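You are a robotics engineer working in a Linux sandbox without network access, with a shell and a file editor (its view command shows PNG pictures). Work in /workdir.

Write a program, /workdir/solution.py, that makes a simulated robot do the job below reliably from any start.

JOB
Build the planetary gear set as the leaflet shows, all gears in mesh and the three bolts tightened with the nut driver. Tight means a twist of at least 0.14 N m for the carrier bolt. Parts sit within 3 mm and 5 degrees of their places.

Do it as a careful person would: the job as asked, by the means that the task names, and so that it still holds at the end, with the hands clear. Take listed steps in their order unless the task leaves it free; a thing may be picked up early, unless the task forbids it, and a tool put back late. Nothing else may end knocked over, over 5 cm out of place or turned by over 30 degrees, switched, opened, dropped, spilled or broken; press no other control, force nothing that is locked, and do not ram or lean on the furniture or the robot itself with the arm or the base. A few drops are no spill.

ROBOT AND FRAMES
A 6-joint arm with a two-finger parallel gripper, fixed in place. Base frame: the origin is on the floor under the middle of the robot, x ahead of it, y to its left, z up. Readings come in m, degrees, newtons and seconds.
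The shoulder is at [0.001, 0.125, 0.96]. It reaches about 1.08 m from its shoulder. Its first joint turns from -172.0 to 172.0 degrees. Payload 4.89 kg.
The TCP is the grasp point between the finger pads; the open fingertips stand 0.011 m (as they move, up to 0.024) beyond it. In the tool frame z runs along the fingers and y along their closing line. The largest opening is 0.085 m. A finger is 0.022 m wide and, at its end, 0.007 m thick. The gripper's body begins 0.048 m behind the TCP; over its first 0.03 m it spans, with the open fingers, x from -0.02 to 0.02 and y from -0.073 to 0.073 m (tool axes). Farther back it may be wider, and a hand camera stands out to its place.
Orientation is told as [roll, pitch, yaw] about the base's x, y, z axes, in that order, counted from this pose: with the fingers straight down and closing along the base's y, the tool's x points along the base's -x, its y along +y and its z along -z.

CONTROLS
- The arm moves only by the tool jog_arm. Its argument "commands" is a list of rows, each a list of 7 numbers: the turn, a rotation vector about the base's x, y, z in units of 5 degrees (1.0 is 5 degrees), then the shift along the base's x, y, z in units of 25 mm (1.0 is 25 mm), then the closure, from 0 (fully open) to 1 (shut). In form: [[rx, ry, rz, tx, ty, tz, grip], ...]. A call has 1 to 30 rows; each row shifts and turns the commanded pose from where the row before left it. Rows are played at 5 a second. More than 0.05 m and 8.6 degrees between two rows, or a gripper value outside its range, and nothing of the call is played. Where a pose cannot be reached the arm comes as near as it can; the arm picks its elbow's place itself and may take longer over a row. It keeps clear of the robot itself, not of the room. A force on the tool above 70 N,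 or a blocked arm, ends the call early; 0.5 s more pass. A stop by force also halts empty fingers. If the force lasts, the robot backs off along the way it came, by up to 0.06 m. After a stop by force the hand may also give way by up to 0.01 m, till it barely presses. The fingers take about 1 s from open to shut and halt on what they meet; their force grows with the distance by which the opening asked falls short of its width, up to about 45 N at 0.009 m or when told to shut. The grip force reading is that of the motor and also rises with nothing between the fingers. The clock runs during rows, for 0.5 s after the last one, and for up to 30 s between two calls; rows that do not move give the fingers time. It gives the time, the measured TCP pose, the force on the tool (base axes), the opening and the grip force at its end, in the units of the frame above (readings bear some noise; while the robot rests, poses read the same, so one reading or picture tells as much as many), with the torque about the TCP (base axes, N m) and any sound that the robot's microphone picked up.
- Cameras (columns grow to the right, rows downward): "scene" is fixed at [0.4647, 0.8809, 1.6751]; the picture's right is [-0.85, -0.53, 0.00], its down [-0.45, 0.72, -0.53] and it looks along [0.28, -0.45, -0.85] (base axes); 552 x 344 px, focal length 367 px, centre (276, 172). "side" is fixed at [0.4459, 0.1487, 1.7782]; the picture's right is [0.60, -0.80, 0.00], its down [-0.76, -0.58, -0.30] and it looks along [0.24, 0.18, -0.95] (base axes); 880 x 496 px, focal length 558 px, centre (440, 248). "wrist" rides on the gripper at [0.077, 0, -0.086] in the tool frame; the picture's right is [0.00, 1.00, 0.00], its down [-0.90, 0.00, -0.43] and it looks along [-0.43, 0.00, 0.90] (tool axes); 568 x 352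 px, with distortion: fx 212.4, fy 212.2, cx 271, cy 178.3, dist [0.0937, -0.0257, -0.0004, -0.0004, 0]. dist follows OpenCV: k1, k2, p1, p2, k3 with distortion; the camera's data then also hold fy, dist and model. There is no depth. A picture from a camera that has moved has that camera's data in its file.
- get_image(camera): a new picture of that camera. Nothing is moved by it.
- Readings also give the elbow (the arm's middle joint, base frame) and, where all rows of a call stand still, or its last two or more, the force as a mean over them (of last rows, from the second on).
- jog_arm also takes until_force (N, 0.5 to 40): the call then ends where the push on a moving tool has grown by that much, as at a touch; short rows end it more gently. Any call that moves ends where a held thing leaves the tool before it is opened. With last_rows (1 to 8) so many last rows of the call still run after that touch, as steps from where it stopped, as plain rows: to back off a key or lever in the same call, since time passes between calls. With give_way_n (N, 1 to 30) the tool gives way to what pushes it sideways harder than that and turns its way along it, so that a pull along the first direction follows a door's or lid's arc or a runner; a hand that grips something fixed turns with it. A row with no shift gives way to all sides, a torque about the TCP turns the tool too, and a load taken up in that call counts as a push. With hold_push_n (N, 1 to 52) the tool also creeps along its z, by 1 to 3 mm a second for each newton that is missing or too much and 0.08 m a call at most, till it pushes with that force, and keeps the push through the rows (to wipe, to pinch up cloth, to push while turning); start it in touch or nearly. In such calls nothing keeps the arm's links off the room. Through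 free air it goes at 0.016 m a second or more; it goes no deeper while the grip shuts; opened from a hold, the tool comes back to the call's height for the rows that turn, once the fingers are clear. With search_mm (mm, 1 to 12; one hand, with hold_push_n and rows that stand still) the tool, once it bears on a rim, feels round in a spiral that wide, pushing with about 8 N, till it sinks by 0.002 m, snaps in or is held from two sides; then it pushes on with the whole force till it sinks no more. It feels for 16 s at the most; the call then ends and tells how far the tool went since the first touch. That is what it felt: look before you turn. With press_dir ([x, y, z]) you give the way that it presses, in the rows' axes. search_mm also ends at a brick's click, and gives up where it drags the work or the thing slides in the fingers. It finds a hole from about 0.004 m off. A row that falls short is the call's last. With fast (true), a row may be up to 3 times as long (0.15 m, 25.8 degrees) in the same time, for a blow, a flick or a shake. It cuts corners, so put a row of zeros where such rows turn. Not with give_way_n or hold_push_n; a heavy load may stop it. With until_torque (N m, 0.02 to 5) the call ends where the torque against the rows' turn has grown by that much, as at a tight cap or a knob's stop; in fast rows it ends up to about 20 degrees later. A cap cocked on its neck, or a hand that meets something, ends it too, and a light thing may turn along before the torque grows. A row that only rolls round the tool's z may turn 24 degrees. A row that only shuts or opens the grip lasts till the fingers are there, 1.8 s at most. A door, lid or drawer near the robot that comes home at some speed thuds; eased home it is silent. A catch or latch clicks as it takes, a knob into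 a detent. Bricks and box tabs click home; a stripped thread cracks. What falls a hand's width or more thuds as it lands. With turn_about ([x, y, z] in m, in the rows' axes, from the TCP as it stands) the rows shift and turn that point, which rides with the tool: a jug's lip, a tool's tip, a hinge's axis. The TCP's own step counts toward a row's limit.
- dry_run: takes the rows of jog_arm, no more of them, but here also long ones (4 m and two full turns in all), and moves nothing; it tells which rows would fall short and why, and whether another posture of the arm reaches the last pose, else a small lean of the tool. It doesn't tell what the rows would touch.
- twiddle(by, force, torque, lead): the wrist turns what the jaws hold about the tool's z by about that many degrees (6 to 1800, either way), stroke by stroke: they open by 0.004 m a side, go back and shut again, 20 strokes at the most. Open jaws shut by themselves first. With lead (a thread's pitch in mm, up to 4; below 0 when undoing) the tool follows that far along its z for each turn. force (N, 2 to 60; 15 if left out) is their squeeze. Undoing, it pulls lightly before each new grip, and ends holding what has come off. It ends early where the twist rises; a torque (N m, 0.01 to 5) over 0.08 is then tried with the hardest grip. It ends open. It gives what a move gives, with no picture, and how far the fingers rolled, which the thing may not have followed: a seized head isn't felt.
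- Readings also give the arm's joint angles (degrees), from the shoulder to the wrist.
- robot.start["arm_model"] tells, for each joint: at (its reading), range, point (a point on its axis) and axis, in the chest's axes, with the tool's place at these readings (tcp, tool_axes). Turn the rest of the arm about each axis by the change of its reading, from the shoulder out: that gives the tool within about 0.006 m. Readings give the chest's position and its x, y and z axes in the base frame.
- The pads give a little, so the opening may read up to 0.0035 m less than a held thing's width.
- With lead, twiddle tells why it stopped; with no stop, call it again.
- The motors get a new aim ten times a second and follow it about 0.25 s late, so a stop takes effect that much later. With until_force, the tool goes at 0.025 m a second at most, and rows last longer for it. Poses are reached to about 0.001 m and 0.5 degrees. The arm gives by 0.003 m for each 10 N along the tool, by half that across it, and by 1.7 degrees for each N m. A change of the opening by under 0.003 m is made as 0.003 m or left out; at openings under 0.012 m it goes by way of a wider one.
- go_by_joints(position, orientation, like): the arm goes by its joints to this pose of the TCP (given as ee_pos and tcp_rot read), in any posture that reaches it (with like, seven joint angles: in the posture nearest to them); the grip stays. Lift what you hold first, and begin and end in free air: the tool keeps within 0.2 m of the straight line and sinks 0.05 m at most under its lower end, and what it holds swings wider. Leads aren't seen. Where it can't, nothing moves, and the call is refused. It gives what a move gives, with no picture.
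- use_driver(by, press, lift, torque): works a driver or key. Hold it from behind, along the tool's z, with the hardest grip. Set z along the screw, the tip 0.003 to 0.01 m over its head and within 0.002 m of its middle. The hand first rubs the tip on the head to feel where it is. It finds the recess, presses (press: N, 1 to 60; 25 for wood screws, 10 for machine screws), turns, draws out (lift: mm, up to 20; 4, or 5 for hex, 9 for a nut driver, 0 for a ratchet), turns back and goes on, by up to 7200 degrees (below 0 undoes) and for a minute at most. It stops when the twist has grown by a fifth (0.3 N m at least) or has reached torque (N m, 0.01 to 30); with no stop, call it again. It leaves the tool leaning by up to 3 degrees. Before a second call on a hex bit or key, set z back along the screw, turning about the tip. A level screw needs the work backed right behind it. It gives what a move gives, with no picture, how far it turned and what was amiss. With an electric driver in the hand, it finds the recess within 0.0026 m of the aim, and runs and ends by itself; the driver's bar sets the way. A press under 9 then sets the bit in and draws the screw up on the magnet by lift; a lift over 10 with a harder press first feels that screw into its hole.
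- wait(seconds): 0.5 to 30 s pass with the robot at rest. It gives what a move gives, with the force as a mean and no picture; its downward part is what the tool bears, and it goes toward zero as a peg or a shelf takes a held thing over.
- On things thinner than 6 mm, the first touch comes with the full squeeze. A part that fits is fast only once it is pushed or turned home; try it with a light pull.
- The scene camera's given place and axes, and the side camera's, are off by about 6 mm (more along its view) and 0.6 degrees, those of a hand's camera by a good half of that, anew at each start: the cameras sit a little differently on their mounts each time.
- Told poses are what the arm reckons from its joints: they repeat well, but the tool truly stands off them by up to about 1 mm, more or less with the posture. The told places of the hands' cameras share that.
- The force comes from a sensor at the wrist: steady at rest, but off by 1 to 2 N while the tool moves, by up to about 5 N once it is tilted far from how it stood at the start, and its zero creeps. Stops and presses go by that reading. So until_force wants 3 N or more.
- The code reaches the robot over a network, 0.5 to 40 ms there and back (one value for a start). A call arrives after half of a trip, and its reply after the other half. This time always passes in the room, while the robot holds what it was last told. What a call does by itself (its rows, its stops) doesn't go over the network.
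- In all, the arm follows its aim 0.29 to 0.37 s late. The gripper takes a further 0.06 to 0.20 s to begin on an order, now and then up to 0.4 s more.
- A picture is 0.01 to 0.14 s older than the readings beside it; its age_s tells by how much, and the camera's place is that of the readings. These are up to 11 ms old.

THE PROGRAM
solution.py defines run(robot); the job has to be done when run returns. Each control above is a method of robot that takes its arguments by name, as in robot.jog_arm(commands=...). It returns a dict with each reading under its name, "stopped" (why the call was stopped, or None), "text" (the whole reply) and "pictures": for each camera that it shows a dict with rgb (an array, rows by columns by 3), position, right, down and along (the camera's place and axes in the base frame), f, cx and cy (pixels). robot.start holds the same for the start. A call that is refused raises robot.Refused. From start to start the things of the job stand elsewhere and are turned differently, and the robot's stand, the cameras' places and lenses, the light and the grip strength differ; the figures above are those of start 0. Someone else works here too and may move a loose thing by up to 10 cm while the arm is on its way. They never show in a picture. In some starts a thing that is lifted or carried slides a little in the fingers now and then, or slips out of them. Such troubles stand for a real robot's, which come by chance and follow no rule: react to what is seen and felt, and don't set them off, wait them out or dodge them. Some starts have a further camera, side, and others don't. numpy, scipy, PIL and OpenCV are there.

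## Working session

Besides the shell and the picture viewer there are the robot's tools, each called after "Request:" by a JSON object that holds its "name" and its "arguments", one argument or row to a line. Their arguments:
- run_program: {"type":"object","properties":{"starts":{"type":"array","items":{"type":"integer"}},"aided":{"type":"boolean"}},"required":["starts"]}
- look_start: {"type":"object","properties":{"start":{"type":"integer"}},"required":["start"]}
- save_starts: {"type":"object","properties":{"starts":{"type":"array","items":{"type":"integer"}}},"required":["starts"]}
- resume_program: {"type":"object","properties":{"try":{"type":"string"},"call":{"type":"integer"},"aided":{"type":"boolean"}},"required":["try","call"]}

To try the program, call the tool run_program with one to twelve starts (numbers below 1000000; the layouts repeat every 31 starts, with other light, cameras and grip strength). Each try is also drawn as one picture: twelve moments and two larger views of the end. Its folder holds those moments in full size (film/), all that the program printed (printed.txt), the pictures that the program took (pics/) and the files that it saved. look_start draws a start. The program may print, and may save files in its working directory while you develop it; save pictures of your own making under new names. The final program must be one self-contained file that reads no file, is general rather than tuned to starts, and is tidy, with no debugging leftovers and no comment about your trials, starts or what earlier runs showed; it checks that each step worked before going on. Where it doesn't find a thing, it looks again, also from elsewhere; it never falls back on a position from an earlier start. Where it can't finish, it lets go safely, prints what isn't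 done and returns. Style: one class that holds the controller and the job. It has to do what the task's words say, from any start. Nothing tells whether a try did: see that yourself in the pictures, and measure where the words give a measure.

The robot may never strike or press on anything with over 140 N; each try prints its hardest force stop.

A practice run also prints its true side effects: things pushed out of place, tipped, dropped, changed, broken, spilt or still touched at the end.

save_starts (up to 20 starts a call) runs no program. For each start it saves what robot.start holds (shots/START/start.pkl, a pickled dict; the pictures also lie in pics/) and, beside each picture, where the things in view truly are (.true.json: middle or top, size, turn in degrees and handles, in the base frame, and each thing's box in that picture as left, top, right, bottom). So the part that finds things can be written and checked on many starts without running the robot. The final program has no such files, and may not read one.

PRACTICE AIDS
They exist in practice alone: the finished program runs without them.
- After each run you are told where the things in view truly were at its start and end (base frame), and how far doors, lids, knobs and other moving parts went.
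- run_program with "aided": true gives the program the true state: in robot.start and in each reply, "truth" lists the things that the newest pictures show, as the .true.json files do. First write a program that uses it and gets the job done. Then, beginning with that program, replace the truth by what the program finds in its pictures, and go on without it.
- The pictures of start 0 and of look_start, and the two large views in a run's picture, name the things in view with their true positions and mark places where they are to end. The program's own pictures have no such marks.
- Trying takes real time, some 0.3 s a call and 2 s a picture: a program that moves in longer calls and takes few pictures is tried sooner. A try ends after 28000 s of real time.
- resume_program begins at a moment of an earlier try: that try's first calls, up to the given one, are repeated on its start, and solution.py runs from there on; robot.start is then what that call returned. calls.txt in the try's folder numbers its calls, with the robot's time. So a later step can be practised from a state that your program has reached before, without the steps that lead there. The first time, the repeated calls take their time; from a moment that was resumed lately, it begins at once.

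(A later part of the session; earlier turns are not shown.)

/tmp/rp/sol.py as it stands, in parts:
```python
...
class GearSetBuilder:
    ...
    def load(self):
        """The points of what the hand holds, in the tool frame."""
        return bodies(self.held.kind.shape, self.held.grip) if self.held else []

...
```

Request:
{"name": "run_program", "arguments": {
  "starts": [575,578,579,580,581,582,583,584]
}}

```text
start 575: the program ran to its end; ended at 1550 s after 765 calls; force stops 1, the hardest at 70 N; side effects: none; picture: runs/072_start575/film.png
truly, at the start (base frame, m): planet carrier middle [0.688, 0.382, 0.757], turned -89.0 degrees; bronze thrust washer middle [0.637, 0.732, 0.759], turned -83.0 degrees; bronze thrust washer middle [0.643, 0.684, 0.759], turned -83.0 degrees; bronze thrust washer middle [0.649, 0.636, 0.759], turned -83.0 degrees; bronze thrust washer middle [0.655, 0.589, 0.759], turned -83.0 degrees; needle bearing middle [0.754, 0.596, 0.749], turned -26.0 degrees; planet gear middle [0.599, 0.256, 0.749], turned 16.0 degrees; needle bearing middle [0.666, 0.517, 0.749], turned -178.0 degrees; planet gear middle [0.592, 0.126, 0.749], turned 100.0 degrees; needle bearing middle [0.508, 0.644, 0.749], turned -66.0 degrees; planet gear middle [0.55, 0.478, 0.749], turned -38.0 degrees; sun gear middle [0.783, 0.541, 0.768], turned -97.0 degrees; ring gear middle [0.798, 0.187, 0.756], turned 164.0 degrees; carrier plate middle [0.802, 0.707, 0.75], turned 119.0 degrees; thrust bearing middle [0.746, 0.003, 0.745], turned -107.0 degrees; carrier bolt middle [0.873, 0.421, 0.747], turned 33.0 degrees
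truly, at the end (base frame, m): planet carrier middle [0.688, 0.381, 0.757], turned -89.0 degrees; bronze thrust washer middle [0.689, 0.34, 0.751], turned -61.0 degrees; bronze thrust washer middle [0.652, 0.401, 0.751], turned -149.0 degrees; bronze thrust washer middle [0.723, 0.403, 0.751], turned -99.0 degrees; bronze thrust washer middle [0.688, 0.381, 0.751], turned -70.0 degrees; needle bearing middle [0.688, 0.34, 0.761], turned -2.0 degrees; planet gear middle [0.653, 0.402, 0.761], turned -45.0 degrees; needle bearing middle [0.652, 0.402, 0.761], turned -159.0 degrees; planet gear middle [0.723, 0.401, 0.761], turned 171.0 degrees; needle bearing middle [0.724, 0.402, 0.761], turned -78.0 degrees; planet gear middle [0.689, 0.34, 0.761], turned -115.0 degrees; sun gear middle [0.688, 0.381, 0.78], turned -108.0 degrees; ring gear middle [0.689, 0.382, 0.766], turned 127.0 degrees; carrier plate middle [0.688, 0.381, 0.781], turned 150.0 degrees; thrust bearing middle [0.688, 0.382, 0.796], turned -97.0 degrees; carrier bolt middle [0.652, 0.36, 0.773], turned -158.0 degrees
The gear set is built and its bolts are tight.

start 578: the program ran to its end; ended at 1387 s after 707 calls; force stops 0; side effects: none; picture: runs/072_start578/film.png
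truly, at the start (base frame, m): planet carrier middle [0.799, 0.274, 0.757], turned -14.0 degrees; bronze thrust washer middle [0.662, 0.57, 0.759], turned -95.0 degrees; bronze thrust washer middle [0.658, 0.522, 0.759], turned -95.0 degrees; bronze thrust washer middle [0.654, 0.474, 0.759], turned -95.0 degrees; bronze thrust washer middle [0.65, 0.426, 0.759], turned -95.0 degrees; needle bearing middle [0.914, 0.47, 0.749], turned 125.0 degrees; planet gear middle [0.745, -0.07, 0.749], turned 169.0 degrees; needle bearing middle [0.521, 0.314, 0.749], turned 6.0 degrees; planet gear middle [0.59, 0.022, 0.749], turned 12.0 degrees; needle bearing middle [0.876, 0.623, 0.749], turned 72.0 degrees; planet gear middle [0.624, 0.24, 0.749], turned -139.0 degrees; sun gear middle [0.521, 0.574, 0.768], turned 176.0 degrees; ring gear middle [0.834, 0.082, 0.756], turned -76.0 degrees; carrier plate middle [0.795, 0.462, 0.75], turned 65.0 degrees; thrust bearing middle [0.657, -0.103, 0.745], turned -156.0 degrees; carrier bolt middle [0.795, 0.637, 0.747], turned 34.0 degrees
truly, at the end (base frame, m): planet carrier middle [0.799, 0.275, 0.757], turned -14.0 degrees; bronze thrust washer middle [0.839, 0.265, 0.751], turned -136.0 degrees; bronze thrust washer middle [0.77, 0.245, 0.751], turned -126.0 degrees; bronze thrust washer middle [0.787, 0.314, 0.751], turned -66.0 degrees; bronze thrust washer middle [0.799, 0.275, 0.751], turned -130.0 degrees; needle bearing middle [0.771, 0.246, 0.761], turned 125.0 degrees; planet gear middle [0.839, 0.266, 0.761], turned -132.0 degrees; needle bearing middle [0.788, 0.315, 0.761], turned -11.0 degrees; planet gear middle [0.788, 0.314, 0.761], turned -60.0 degrees; needle bearing middle [0.84, 0.265, 0.761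], turned 56.0 degrees; planet gear middle [0.771, 0.245, 0.761], turned 176.0 degrees; sun gear middle [0.8, 0.275, 0.78], turned 146.0 degrees; ring gear middle [0.799, 0.276, 0.766], turned -81.0 degrees; carrier plate middle [0.8, 0.275, 0.781], turned 107.0 degrees; thrust bearing middle [0.799, 0.275, 0.796], turned -134.0 degrees; carrier bolt middle [0.811, 0.235, 0.773], turned -32.0 degrees
The gear set is built and its bolts are tight.

start 579: the program ran to its end; ended at 1301 s after 651 calls; force stops 0; side effects: none; picture: runs/072_start579/film.png
truly, at the start (base frame, m): planet carrier middle [0.588, 0.382, 0.757], turned 178.0 degrees; bronze thrust washer middle [0.596, 0.662, 0.759], turned -91.0 degrees; bronze thrust washer middle [0.595, 0.614, 0.759], turned -91.0 degrees; bronze thrust washer middle [0.595, 0.566, 0.759], turned -91.0 degrees; bronze thrust washer middle [0.594, 0.518, 0.759], turned -91.0 degrees; needle bearing middle [0.598, 0.742, 0.749], turned 40.0 degrees; planet gear middle [0.445, 0.013, 0.749], turned 27.0 degrees; needle bearing middle [0.704, 0.476, 0.749], turned 42.0 degrees; planet gear middle [0.554, 0.113, 0.749], turned -144.0 degrees; needle bearing middle [0.463, 0.628, 0.749], turned 75.0 degrees; planet gear middle [0.484, -0.066, 0.749], turned 76.0 degrees; sun gear middle [0.448, 0.399, 0.768], turned -6.0 degrees; ring gear middle [0.727, 0.181, 0.756], turned 96.0 degrees; carrier plate middle [0.714, 0.709, 0.75], turned 31.0 degrees; thrust bearing middle [0.449, 0.176, 0.745], turned 75.0 degrees; carrier bolt middle [0.416, 0.63, 0.747], turned 63.0 degrees
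truly, at the end (base frame, m): planet carrier middle [0.588, 0.382, 0.757], turned 178.0 degrees; bronze thrust washer middle [0.607, 0.345, 0.751], turned -115.0 degrees; bronze thrust washer middle [0.546, 0.383, 0.751], turned -129.0 degrees; bronze thrust washer middle [0.609, 0.417, 0.751], turned -54.0 degrees; bronze thrust washer middle [0.587, 0.382, 0.751], turned -119.0 degrees; needle bearing middle [0.607, 0.346, 0.761], turned 41.0 degrees; planet gear middle [0.609, 0.417, 0.761], turned 83.0 degrees; needle bearing middle [0.546, 0.384, 0.761], turned 29.0 degrees; planet gear middle [0.607, 0.346, 0.761], turned -134.0 degrees; needle bearing middle [0.609, 0.417, 0.761], turned 90.0 degrees; planet gear middle [0.546, 0.384, 0.761], turned 81.0 degrees; sun gear middle [0.588, 0.382, 0.78], turned -22.0 degrees; ring gear middle [0.587, 0.383, 0.766], turned 96.0 degrees; carrier plate middle [0.588, 0.382, 0.781], turned 58.0 degrees; thrust bearing middle [0.588, 0.382, 0.796], turned 88.0 degrees; carrier bolt middle [0.566, 0.346, 0.773], turned -136.0 degrees
The gear set is built and its bolts are tight.

start 580: the program ran to its end; ended at 1678 s after 822 calls; force stops 0; side effects: none; picture: runs/072_start580/film.png
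truly, at the start (base frame, m): planet carrier middle [0.629, 0.367, 0.757], turned -90.0 degrees; bronze thrust washer middle [0.64, 0.713, 0.759], turned -87.0 degrees; bronze thrust washer middle [0.643, 0.665, 0.759], turned -87.0 degrees; bronze thrust washer middle [0.645, 0.617, 0.759], turned -87.0 degrees; bronze thrust washer middle [0.647, 0.569, 0.759], turned -87.0 degrees; needle bearing middle [0.74, 0.528, 0.749], turned 53.0 degrees; planet gear middle [0.562, 0.24, 0.749], turned -45.0 degrees; needle bearing middle [0.576, 0.497, 0.749], turned 94.0 degrees; planet gear middle [0.508, 0.313, 0.749], turned 168.0 degrees; needle bearing middle [0.461, 0.502, 0.749], turned 138.0 degrees; planet gear middle [0.498, 0.064, 0.749], turned -13.0 degrees; sun gear middle [0.487, 0.636, 0.768], turned -6.0 degrees; ring gear middle [0.748, 0.195, 0.756], turned 104.0 degrees; carrier plate middle [0.751, 0.733, 0.75], turned 85.0 degrees; thrust bearing middle [0.622, -0.035, 0.745], turned -145.0 degrees; carrier bolt middle [0.696, 0.486, 0.747], turned 157.0 degrees
truly, at the end (base frame, m): planet carrier middle [0.63, 0.368, 0.757], turned -90.0 degrees; bronze thrust washer middle [0.63, 0.327, 0.751], turned -48.0 degrees; bronze thrust washer middle [0.594, 0.389, 0.751], turned 172.0 degrees; bronze thrust washer middle [0.666, 0.388, 0.751], turned -78.0 degrees; bronze thrust washer middle [0.63, 0.367, 0.751], turned -78.0 degrees; needle bearing middle [0.63, 0.327, 0.761], turned 76.0 degrees; planet gear middle [0.629, 0.327, 0.761], turned -44.0 degrees; needle bearing middle [0.594, 0.389, 0.761], turned 33.0 degrees; planet gear middle [0.594, 0.389, 0.761], turned 101.0 degrees; needle bearing middle [0.666, 0.388, 0.761], turned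 141.0 degrees; planet gear middle [0.665, 0.388, 0.761], turned 5.0 degrees; sun gear middle [0.63, 0.368, 0.78], turned -31.0 degrees; ring gear middle [0.629, 0.368, 0.766], turned 96.0 degrees; carrier plate middle [0.63, 0.368, 0.781], turned 150.0 degrees; thrust bearing middle [0.63, 0.367, 0.796], turned -95.0 degrees; carrier bolt middle [0.63, 0.41, 0.773], turned -102.0 degrees
The gear set is built and its bolts are tight.

start 581: the program ran to its end; ended at 1225 s after 629 calls; force stops 0; side effects: none; picture: runs/072_start581/film.png
truly, at the start (base frame, m): planet carrier middle [0.692, 0.286, 0.757], turned 81.0 degrees; bronze thrust washer middle [0.613, 0.611, 0.759], turned -91.0 degrees; bronze thrust washer middle [0.613, 0.563, 0.759], turned -91.0 degrees; bronze thrust washer middle [0.612, 0.515, 0.759], turned -91.0 degrees; bronze thrust washer middle [0.611, 0.467, 0.759], turned -91.0 degrees; needle bearing middle [0.474, 0.613, 0.749], turned -58.0 degrees; planet gear middle [0.509, 0.086, 0.749], turned -172.0 degrees; needle bearing middle [0.776, 0.463, 0.749], turned -152.0 degrees; planet gear middle [0.537, -0.052, 0.749], turned 104.0 degrees; needle bearing middle [0.708, 0.522, 0.749], turned -132.0 degrees; planet gear middle [0.56, 0.241, 0.749], turned -36.0 degrees; sun gear middle [0.716, 0.416, 0.768], turned 87.0 degrees; ring gear middle [0.713, 0.105, 0.756], turned -102.0 degrees; carrier plate middle [0.804, 0.602, 0.75], turned 85.0 degrees; thrust bearing middle [0.714, -0.038, 0.745], turned -106.0 degrees; carrier bolt middle [0.475, 0.527, 0.747], turned 64.0 degrees
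truly, at the end (base frame, m): planet carrier middle [0.692, 0.286, 0.757], turned 81.0 degrees; bronze thrust washer middle [0.723, 0.26, 0.751], turned -151.0 degrees; bronze thrust washer middle [0.653, 0.271, 0.751], turned -91.0 degrees; bronze thrust washer middle [0.697, 0.327, 0.751], turned -86.0 degrees; bronze thrust washer middle [0.691, 0.286, 0.751], turned -160.0 degrees; needle bearing middle [0.698, 0.327, 0.761], turned -62.0 degrees; planet gear middle [0.698, 0.327, 0.761], turned -158.0 degrees; needle bearing middle [0.724, 0.261, 0.761], turned 160.0 degrees; planet gear middle [0.653, 0.271, 0.761], turned 129.0 degrees; needle bearing middle [0.653, 0.271, 0.761], turned -126.0 degrees; planet gear middle [0.723, 0.261, 0.761], turned -40.0 degrees; sun gear middle [0.692, 0.286, 0.78], turned 81.0 degrees; ring gear middle [0.691, 0.286, 0.766], turned -76.0 degrees; carrier plate middle [0.691, 0.286, 0.781], turned 81.0 degrees; thrust bearing middle [0.691, 0.286, 0.796], turned -64.0 degrees; carrier bolt middle [0.731, 0.301, 0.773], turned -172.0 degrees
The gear set is built and its bolts are tight.

start 582: the program ran to its end; ended at 1259 s after 647 calls; force stops 0; side effects: none; picture: runs/072_start582/film.png
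truly, at the start (base frame, m): planet carrier middle [0.634, 0.395, 0.757], turned 180.0 degrees; bronze thrust washer middle [0.624, 0.701, 0.759], turned -93.0 degrees; bronze thrust washer middle [0.622, 0.653, 0.759], turned -93.0 degrees; bronze thrust washer middle [0.62, 0.605, 0.759], turned -93.0 degrees; bronze thrust washer middle [0.618, 0.557, 0.759], turned -93.0 degrees; needle bearing middle [0.47, 0.598, 0.749], turned -178.0 degrees; planet gear middle [0.619, 0.046, 0.749], turned -38.0 degrees; needle bearing middle [0.489, 0.486, 0.749], turned -65.0 degrees; planet gear middle [0.494, 0.209, 0.749], turned 60.0 degrees; needle bearing middle [0.786, 0.476, 0.749], turned -128.0 degrees; planet gear middle [0.516, 0.306, 0.749], turned -114.0 degrees; sun gear middle [0.762, 0.558, 0.768], turned 124.0 degrees; ring gear middle [0.736, 0.204, 0.756], turned -144.0 degrees; carrier plate middle [0.759, 0.677, 0.75], turned -97.0 degrees; thrust bearing middle [0.522, -0.008, 0.745], turned -91.0 degrees; carrier bolt middle [0.484, 0.417, 0.747], turned 87.0 degrees
truly, at the end (base frame, m): planet carrier middle [0.634, 0.395, 0.757], turned 179.0 degrees; bronze thrust washer middle [0.654, 0.359, 0.751], turned -50.0 degrees; bronze thrust washer middle [0.592, 0.395, 0.751], turned -115.0 degrees; bronze thrust washer middle [0.655, 0.43, 0.751], turned -105.0 degrees; bronze thrust washer middle [0.634, 0.395, 0.751], turned -115.0 degrees; needle bearing middle [0.593, 0.396, 0.761], turned 151.0 degrees; planet gear middle [0.654, 0.359, 0.761], turned 105.0 degrees; needle bearing middle [0.655, 0.43, 0.761], turned -75.0 degrees; planet gear middle [0.655, 0.431, 0.761], turned 35.0 degrees; needle bearing middle [0.654, 0.359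, 0.761], turned -135.0 degrees; planet gear middle [0.593, 0.396, 0.761], turned -88.0 degrees; sun gear middle [0.634, 0.395, 0.78], turned 119.0 degrees; ring gear middle [0.633, 0.396, 0.766], turned -144.0 degrees; carrier plate middle [0.634, 0.395, 0.781], turned -61.0 degrees; thrust bearing middle [0.634, 0.396, 0.796], turned -56.0 degrees; carrier bolt middle [0.613, 0.432, 0.773], turned -82.0 degrees
The gear set is built and its bolts are tight.

start 583: the program ran to its end; ended at 1441 s after 703 calls; force stops 0; side effects: none; picture: runs/072_start583/film.png
truly, at the start (base frame, m): planet carrier middle [0.755, 0.235, 0.757], turned -90.0 degrees; bronze thrust washer middle [0.692, 0.569, 0.759], turned -94.0 degrees; bronze thrust washer middle [0.689, 0.521, 0.759], turned -94.0 degrees; bronze thrust washer middle [0.686, 0.473, 0.759], turned -94.0 degrees; bronze thrust washer middle [0.683, 0.425, 0.759], turned -94.0 degrees; needle bearing middle [0.851, 0.385, 0.749], turned 127.0 degrees; planet gear middle [0.926, 0.059, 0.749], turned -50.0 degrees; needle bearing middle [0.816, 0.631, 0.749], turned -169.0 degrees; planet gear middle [0.651, -0.061, 0.749], turned -116.0 degrees; needle bearing middle [0.814, 0.339, 0.749], turned -102.0 degrees; planet gear middle [0.73, 0.348, 0.749], turned 15.0 degrees; sun gear middle [0.891, 0.192, 0.768], turned 94.0 degrees; ring gear middle [0.705, 0.061, 0.756], turned -85.0 degrees; carrier plate middle [0.822, 0.489, 0.75], turned -179.0 degrees; thrust bearing middle [0.62, 0.205, 0.745], turned -150.0 degrees; carrier bolt middle [0.804, 0.597, 0.747], turned -169.0 degrees
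truly, at the end (base frame, m): planet carrier middle [0.755, 0.235, 0.757], turned -90.0 degrees; bronze thrust washer middle [0.755, 0.194, 0.751], turned -130.0 degrees; bronze thrust washer middle [0.719, 0.256, 0.751], turned -147.0 degrees; bronze thrust washer middle [0.791, 0.256, 0.751], turned -130.0 degrees; bronze thrust washer middle [0.755, 0.235, 0.751], turned -147.0 degrees; needle bearing middle [0.72, 0.256, 0.761], turned 101.0 degrees; planet gear middle [0.756, 0.194, 0.761], turned -17.0 degrees; needle bearing middle [0.756, 0.194, 0.761], turned 170.0 degrees; planet gear middle [0.79, 0.255, 0.761], turned -138.0 degrees; needle bearing middle [0.791, 0.255, 0.761], turned -117.0 degrees; planet gear middle [0.72, 0.256, 0.761], turned -17.0 degrees; sun gear middle [0.756, 0.235, 0.78], turned 89.0 degrees; ring gear middle [0.756, 0.235, 0.766], turned -37.0 degrees; carrier plate middle [0.755, 0.234, 0.781], turned 150.0 degrees; thrust bearing middle [0.756, 0.234, 0.796], turned -165.0 degrees; carrier bolt middle [0.755, 0.277, 0.773], turned -112.0 degrees
The gear set is built and its bolts are tight.

start 584: the program ran to its end; ended at 1629 s after 819 calls; force stops 0; side effects: none; picture: runs/072_start584/film.png
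truly, at the start (base frame, m): planet carrier middle [0.582, 0.374, 0.757], turned -104.0 degrees; bronze thrust washer middle [0.668, 0.652, 0.759], turned -90.0 degrees; bronze thrust washer middle [0.668, 0.604, 0.759], turned -90.0 degrees; bronze thrust washer middle [0.668, 0.556, 0.759], turned -90.0 degrees; bronze thrust washer middle [0.668, 0.508, 0.759], turned -90.0 degrees; needle bearing middle [0.742, 0.357, 0.749], turned 139.0 degrees; planet gear middle [0.821, 0.386, 0.749], turned 23.0 degrees; needle bearing middle [0.687, 0.725, 0.749], turned -129.0 degrees; planet gear middle [0.815, 0.266, 0.749], turned -84.0 degrees; needle bearing middle [0.552, 0.764, 0.749], turned -77.0 degrees; planet gear middle [0.575, -0.074, 0.749], turned -142.0 degrees; sun gear middle [0.739, 0.273, 0.768], turned -80.0 degrees; ring gear middle [0.813, 0.128, 0.756], turned 86.0 degrees; carrier plate middle [0.78, 0.571, 0.75], turned 18.0 degrees; thrust bearing middle [0.684, -0.019, 0.745], turned 174.0 degrees; carrier bolt middle [0.714, 0.43, 0.747], turned 107.0 degrees
truly, at the end (base frame, m): planet carrier middle [0.583, 0.374, 0.757], turned -104.0 degrees; bronze thrust washer middle [0.573, 0.334, 0.751], turned -77.0 degrees; bronze thrust washer middle [0.553, 0.403, 0.751], turned -155.0 degrees; bronze thrust washer middle [0.622, 0.386, 0.751], turned -94.0 degrees; bronze thrust washer middle [0.583, 0.374, 0.751], turned -96.0 degrees; needle bearing middle [0.623, 0.386, 0.761], turned 155.0 degrees; planet gear middle [0.573, 0.334, 0.761], turned 16.0 degrees; needle bearing middle [0.573, 0.334, 0.761], turned -60.0 degrees; planet gear middle [0.554, 0.403, 0.761], turned -34.0 degrees; needle bearing middle [0.554, 0.403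, 0.761], turned -98.0 degrees; planet gear middle [0.623, 0.386, 0.761], turned -80.0 degrees; sun gear middle [0.583, 0.375, 0.78], turned -64.0 degrees; ring gear middle [0.584, 0.376, 0.766], turned 61.0 degrees; carrier plate middle [0.583, 0.374, 0.781], turned 15.0 degrees; thrust bearing middle [0.583, 0.375, 0.796], turned -149.0 degrees; carrier bolt middle [0.543, 0.363, 0.773], turned -178.0 degrees
The gear set is built and its bolts are tight.
```

```bash
cd /workdir; ls runs/072_start575 runs/072_start575/film; cat runs/072_start575/printed.txt; grep -v "jog_arm$\|get_image$" runs/072_start575/calls.txt | head; python3 - <<'E'
import cv2,numpy as np,glob
ims=[]
for s in (575,578,579,580,581,582,583,584):
    f=sorted(glob.glob('/workdir/runs/072_start%d/pics/*_wrist.png'%s),key=lambda p:int(p.split('/')[-1].split('_')[0]))[-1]
    import json; j=json.load(open(f[:-3]+'json')); a=cv2.imread(f)
    fl=j.get('f',j.get('fx')); cx,cy=j['cx'],j['cy']; half=0.55*fl
    M=np.array([[half/200,0,cx-half],[0,half/200,cy-0.1*fl-half]])
    b=cv2.warpAffine(a,M,(400,400),flags=cv2.INTER_CUBIC|cv2.WARP_INVERSE_MAP); b=(255*(b/255.)**0.7).astype(np.uint8)
    cv2.putText(b,str(s),(3,15),0,.5,(0,255,255),1); ims.append(b)
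cv2.imwrite('/tmp/o.png',np.vstack([np.hstack(ims[:4]),np.hstack(ims[4:])]))
E
```

```text
runs/072_start575:
calls.txt
film
film.png
pics
printed.txt
solution.py

runs/072_start575/film:
00_0s.png
01_35s.png
02_129s.png
03_184s.png
04_271s.png
05_379s.png
06_520s.png
07_727s.png
08_1002s.png
09_1183s.png
10_1384s.png
11_1550s.png
The gear set is built and its bolts are tight.
484 922.3 s twiddle
546 1054.5 s twiddle
608 1183.2 s twiddle
```

View /tmp/o.png

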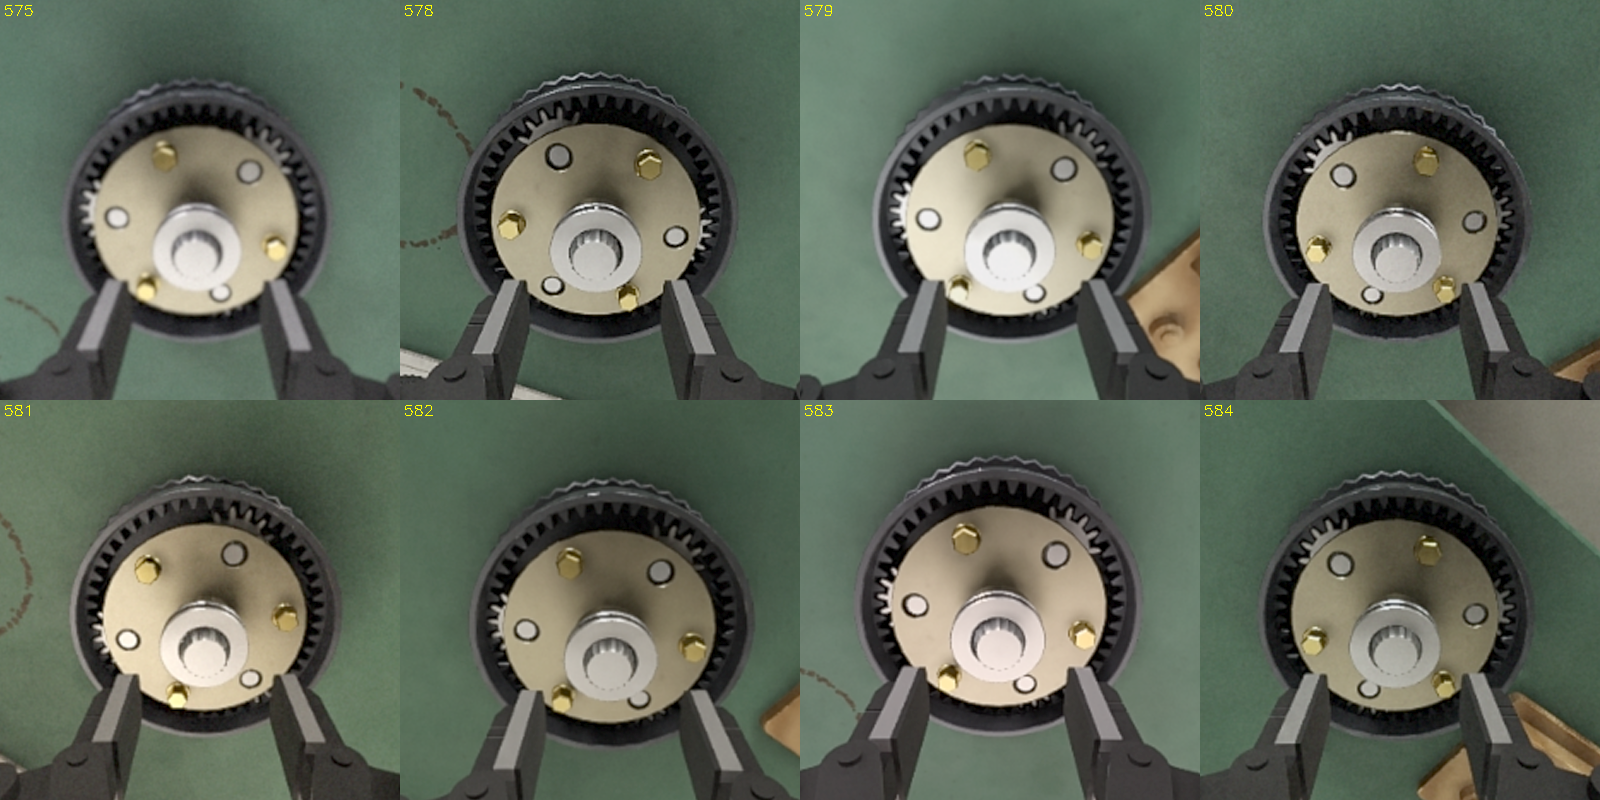

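View /workdir/runs/072_start575/film.png

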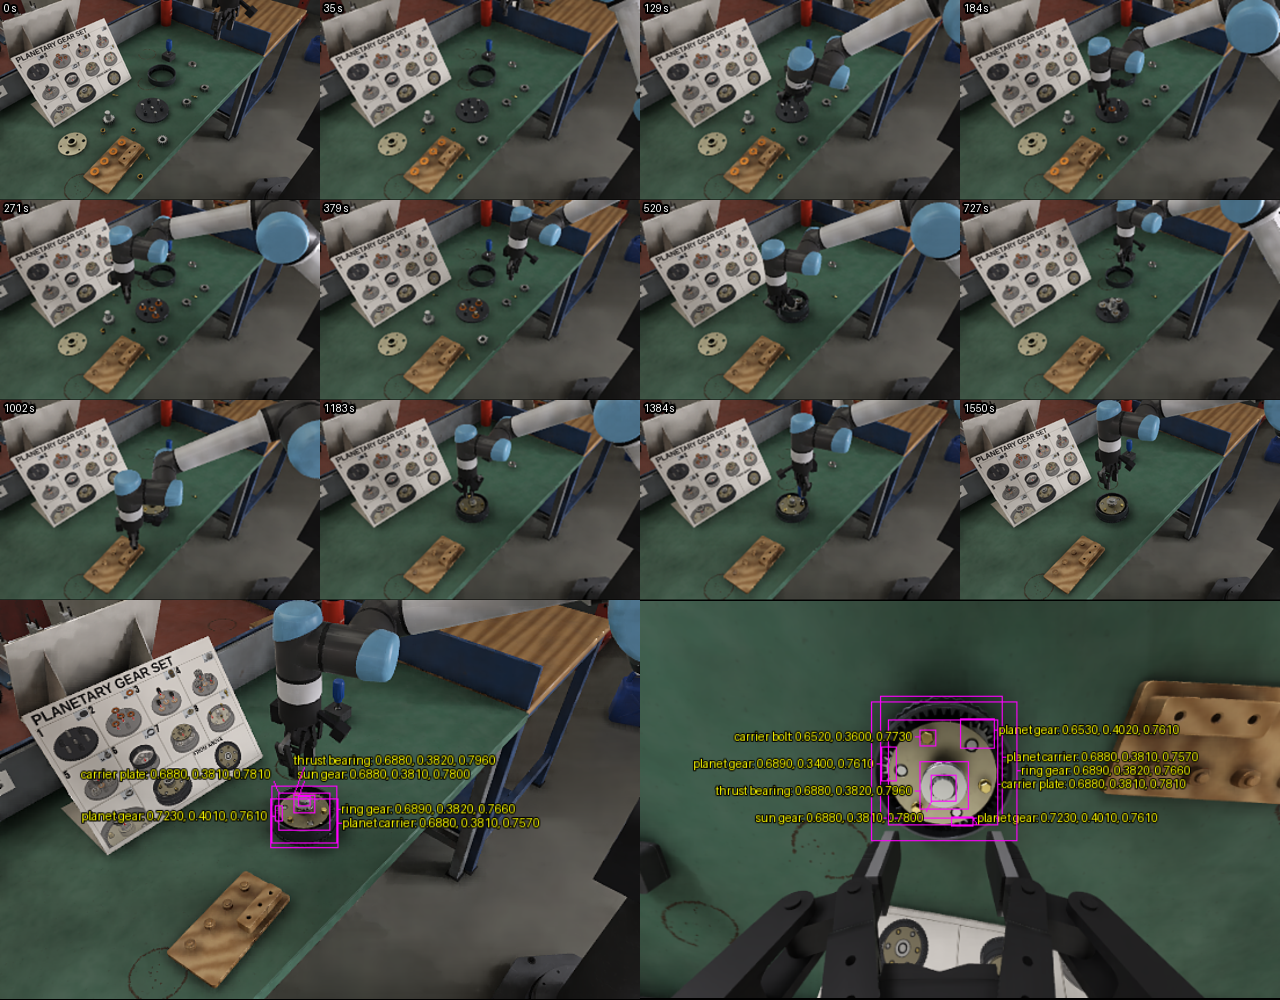

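```bash
cd /workdir && cat runs/072_start575/pics/004_wrist.json | head -c 900; echo; cat > dev/plist.py <<'E'
import sys,glob,json,numpy as np
run=sys.argv[1]; t0=float(sys.argv[2]); t1=float(sys.argv[3])
fs=sorted(glob.glob('/workdir/runs/%s/pics/*_wrist.json'%run),key=lambda p:int(p.split('/')[-1].split('_')[0]))[1:]
calls=[l.split() for l in open('/workdir/runs/%s/calls.txt'%run)]
gi=[c for c in calls if c[-1]=='get_image']
print(len(fs),len(gi))
for f,c in zip(fs,gi):
    if t0<=float(c[1])<=t1:
        j=json.load(open(f)); print('call',c[0],'t',c[1],'pic',f.split('/')[-1][:-11],np.round(np.array(j['position'])*1000))
E
python3 dev/plist.py 072_start575 490 760
```

```text
200 200
call 272 t 495.5 pic 307 [620. 345. 940.]
call 275 t 500.2 pic 310 [768. 241. 905.]
call 277 t 502.5 pic 312 [709. 225. 895.]
call 283 t 512.1 pic 318 [707. 221. 865.]
call 285 t 515.7 pic 320 [684. 445. 924.]
call 287 t 518.0 pic 322 [625. 456. 907.]
call 294 t 527.6 pic 330 [626. 459. 916.]
call 296 t 533.1 pic 332 [683. 368. 927.]
call 298 t 541.0 pic 334 [717. 517. 927.]
call 302 t 552.0 pic 339 [ 468. -165. 1067.]
call 304 t 554.8 pic 341 [ 500.  -16. 1068.]
call 306 t 557.7 pic 343 [ 477.  136. 1068.]
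call 308 t 560.9 pic 345 [ 540.  343. 1068.]
call 310 t 563.9 pic 347 [ 615.  196. 1068.]
call 312 t 567.0 pic 349 [ 648.   36. 1068.]
call 314 t 570.0 pic 351 [ 635. -128. 1068.]
call 316 t 572.6 pic 353 [ 749. -183. 1055.]
call 318 t 575.5 pic 355 [ 773.  -23. 1055.]
call 320 t 578.3 pic 357 [ 760.  138. 1055.]
call 322 t 581.1 pic 360 [ 710.  292. 1055.]
call 324 t 584.0 pic 362 [ 628.  430. 1056.]
call 326 t 586.8 pic 364 [ 516.  547. 1056.]
call 328 t 620.1 pic 367 [623. 340. 919.]
call 330 t 625.2 pic 369 [729. 315. 928.]
call 332 t 633.2 pic 371 [648. 446. 928.]
call 335 t 640.0 pic 374 [706. 318. 934.]
call 337 t 642.3 pic 376 [654. 287. 925.]
call 340 t 648.9 pic 379 [616. 347. 904.]
call 342 t 651.1 pic 381 [563. 375. 894.]
call 345 t 657.8 pic 385 [715. 322. 936.]
call 347 t 660.1 pic 387 [670. 283. 926.]
call 359 t 689.8 pic 400 [801. 134. 916.]
call 361 t 692.0 pic 402 [743. 118. 907.]
call 364 t 698.0 pic 405 [767. 254. 905.]
call 366 t 700.3 pic 407 [710. 238. 895.]
call 378 t 723.3 pic 419 [800. 135. 906.]
call 380 t 725.4 pic 421 [742. 119. 895.]
call 383 t 729.2 pic 425 [768. 256. 905.]
call 385 t 731.3 pic 427 [711. 239. 895.]
call 391 t 740.9 pic 433 [710. 238. 866.]
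call 393 t 744.4 pic 435 [683. 446. 923.]
call 395 t 746.6 pic 437 [625. 457. 906.]
call 401 t 755.0 pic 443 [626. 459. 916.]cat: runs/072_start575/pics/004_wrist.json: No such file or directory
```

```bash
cd /workdir && cat > dev/full.py <<'E'
import sys,cv2,numpy as np
run=sys.argv[1]; ims=[]
for n in sys.argv[2:]:
    a=cv2.imread('/workdir/runs/%s/pics/%03d_wrist.png'%(run,int(n))); b=cv2.resize(a,(540,340),interpolation=cv2.INTER_AREA); b=(255*(b/255.)**0.65).astype(np.uint8)
    cv2.putText(b,n,(3,15),0,.5,(0,255,255),1); ims.append(b)
while len(ims)%3: ims.append(ims[0]*0)
cv2.imwrite('/tmp/o.png',np.vstack([np.hstack(ims[i:i+3]) for i in range(0,len(ims),3)]))
E
python3 dev/full.py 072_start575 318 322 330 332 334 367 376 381 387 400 407 443; sed -n '288,300p;346,360p' runs/072_start575/calls.txt | tr '\n' ';'
```

```text
288 519.8 s jog_arm;289 520.9 s jog_arm;290 522.8 s jog_arm;291 523.9 s jog_arm;292 525.9 s jog_arm;293 527.6 s jog_arm;294 527.6 s get_image;295 533.1 s jog_arm;296 533.1 s get_image;297 541.0 s jog_arm;298 541.0 s get_image;299 544.0 s jog_arm;300 546.0 s jog_arm;346 660.0 s jog_arm;347 660.1 s get_image;348 667.5 s jog_arm;349 668.6 s jog_arm;350 672.4 s jog_arm;351 674.8 s jog_arm;352 677.1 s jog_arm;353 681.0 s jog_arm;354 682.8 s jog_arm;355 684.1 s jog_arm;356 685.6 s jog_arm;357 687.0 s jog_arm;358 689.7 s jog_arm;359 689.8 s get_image;360 692.0 s jog_arm;
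```

View /tmp/o.png

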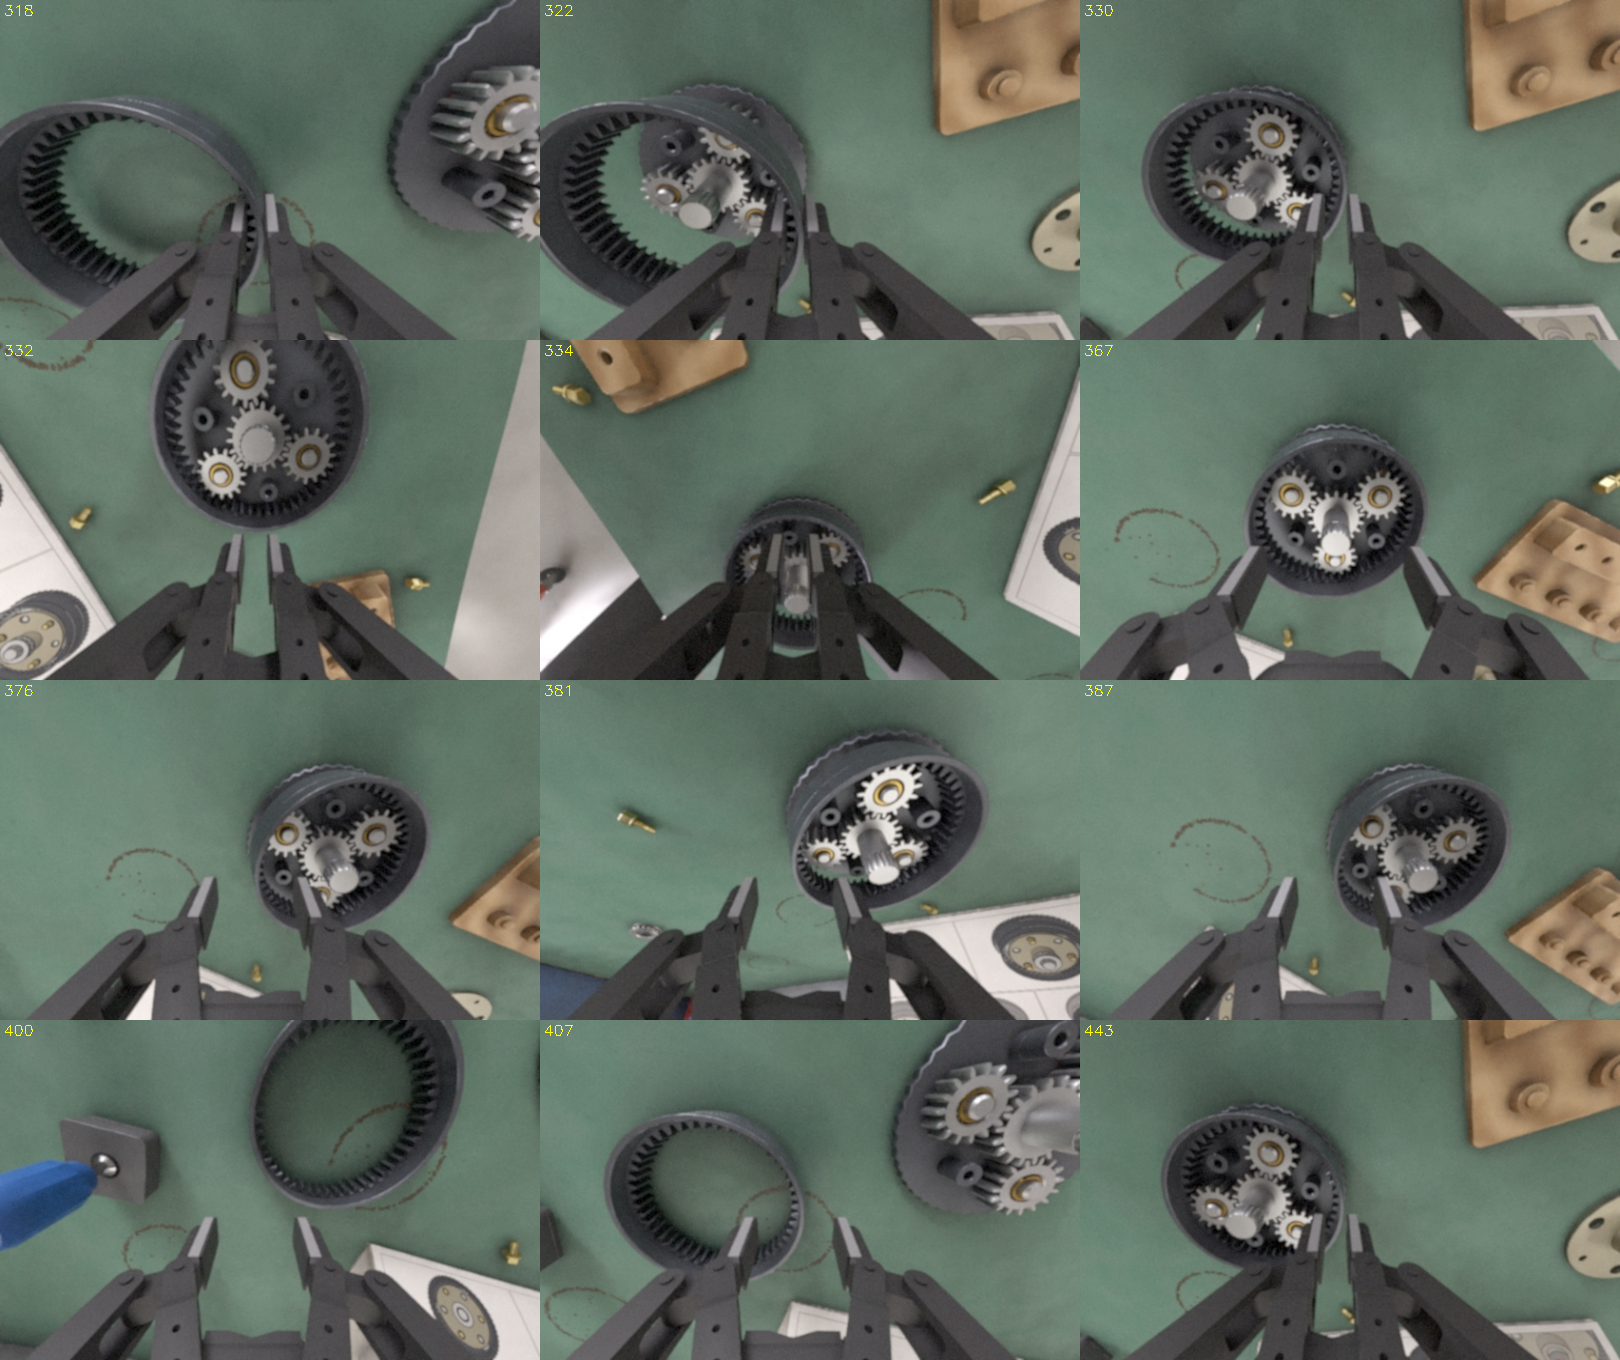

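```bash
cd /workdir && cat > dev/surveys.py <<'E'
import sys,glob,json,numpy as np
for run in sys.argv[1:]:
    fs=sorted(glob.glob('/workdir/runs/%s/pics/*_wrist.json'%run),key=lambda p:int(p.split('/')[-1].split('_')[0]))[1:]
    calls=[l.split() for l in open('/workdir/runs/%s/calls.txt'%run)]
    gi=[c for c in calls if c[-1]=='get_image']
    z=[json.load(open(f))['position'][2] for f in fs]; nm=[f.split('/')[-1][:-11] for f in fs]
    out=[];i=0
    while i<len(z):
        j=i
        while j<len(z) and z[j]>1.04: j+=1
        if j-i>=7 and i>0: out.append('survey at call %s t %s, pics before %s'%(gi[i][0],gi[i][1],nm[max(i-5,0):i]))
        i=max(j,i+1)
    print(run,len(calls),'twiddles',[c[0] for c in calls if c[-1]=='twiddle']); [print('   ',o) for o in out]
E
python3 dev/surveys.py 072_start{575,578,579,580,581,582,583,584}
```

```text
072_start575 765 twiddles ['484', '546', '608']
    survey at call 302 t 552.0, pics before ['320', '322', '330', '332', '334']
072_start578 707 twiddles ['377', '436', '492']
    survey at call 661 t 1298.9, pics before ['692', '694', '699', '702', '704']
072_start579 651 twiddles ['372', '424', '493']
072_start580 822 twiddles ['346', '436', '641']
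    survey at call 364 t 661.6, pics before ['379', '381', '387', '390', '393']
    survey at call 448 t 850.9, pics before ['473', '475', '482', '486', '488']
    survey at call 486 t 930.5, pics before ['517', '519', '521', '524', '527']
    survey at call 524 t 1018.1, pics before ['556', '559', '561', '564', '566']
    survey at call 561 t 1098.8, pics before ['596', '598', '600', '604', '606']
072_start581 629 twiddles ['362', '412', '453']
072_start582 647 twiddles ['359', '398', '451']
072_start583 703 twiddles ['358', '411', '466']
    survey at call 580 t 1187.4, pics before ['616', '618', '620', '622', '627']
072_start584 819 twiddles ['526', '566', '623']
    survey at call 192 t 369.1, pics before ['189', '192', '195', '208', '210']
    survey at call 271 t 534.4, pics before ['283', '285', '290', '293', '295']
    survey at call 337 t 674.0, pics before ['353', '356', '361', '364', '366']
```

```bash
cd /workdir && python3 dev/plist.py 072_start580 640 665;  python3 dev/plist.py 072_start580 835 852; python3 dev/plist.py 072_start580 905 931;python3 dev/plist.py 072_start580 990 1020; python3 dev/plist.py 072_start580 1075 1100; python3 dev/plist.py 072_start580 1150 1260; python3 dev/full.py 072_start580 387 390 393 482 486 488 524 527 564 566 604 606
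```

```text
243 243
call 364 t 661.6 pic 404 [ 468. -166. 1066.]
call 366 t 664.4 pic 406 [ 499.  -17. 1066.]
243 243
call 442 t 838.7 pic 486 [1045.    5.  939.]
call 444 t 840.9 pic 488 [1101.   23.  948.]
call 448 t 850.9 pic 492 [ 487. -106. 1068.]
243 243
call 479 t 915.9 pic 524 [656. 595. 895.]
call 481 t 918.2 pic 527 [630. 541. 886.]
call 486 t 930.5 pic 532 [ 456. -194. 1068.]
243 243
call 517 t 1002.5 pic 564 [584. 744. 932.]
call 519 t 1005.1 pic 566 [586. 723. 931.]
call 524 t 1018.1 pic 571 [ 477. -136. 1066.]
243 243
call 555 t 1086.1 pic 604 [539. 599. 913.]
call 557 t 1088.2 pic 606 [480. 594. 902.]
call 561 t 1098.8 pic 610 [ 491.  -78. 1068.]
243 243
call 588 t 1162.2 pic 638 [591. 685. 896.]
call 590 t 1167.6 pic 640 [457. 741. 896.]
call 592 t 1171.3 pic 642 [504. 666. 896.]
call 604 t 1198.3 pic 654 [460. 575. 916.]
call 606 t 1201.9 pic 656 [483. 626. 916.]
call 608 t 1204.5 pic 658 [464. 604. 917.]
call 614 t 1214.7 pic 664 [465. 611. 887.]
call 616 t 1220.5 pic 667 [539. 514. 868.]
call 618 t 1222.5 pic 669 [494. 474. 857.]
call 626 t 1234.2 pic 677 [576. 549. 936.]
call 628 t 1236.5 pic 679 [531. 509. 926.]
call 635 t 1249.6 pic 686 [649. 355. 939.]
call 637 t 1251.6 pic 688 [598. 386. 929.]
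```

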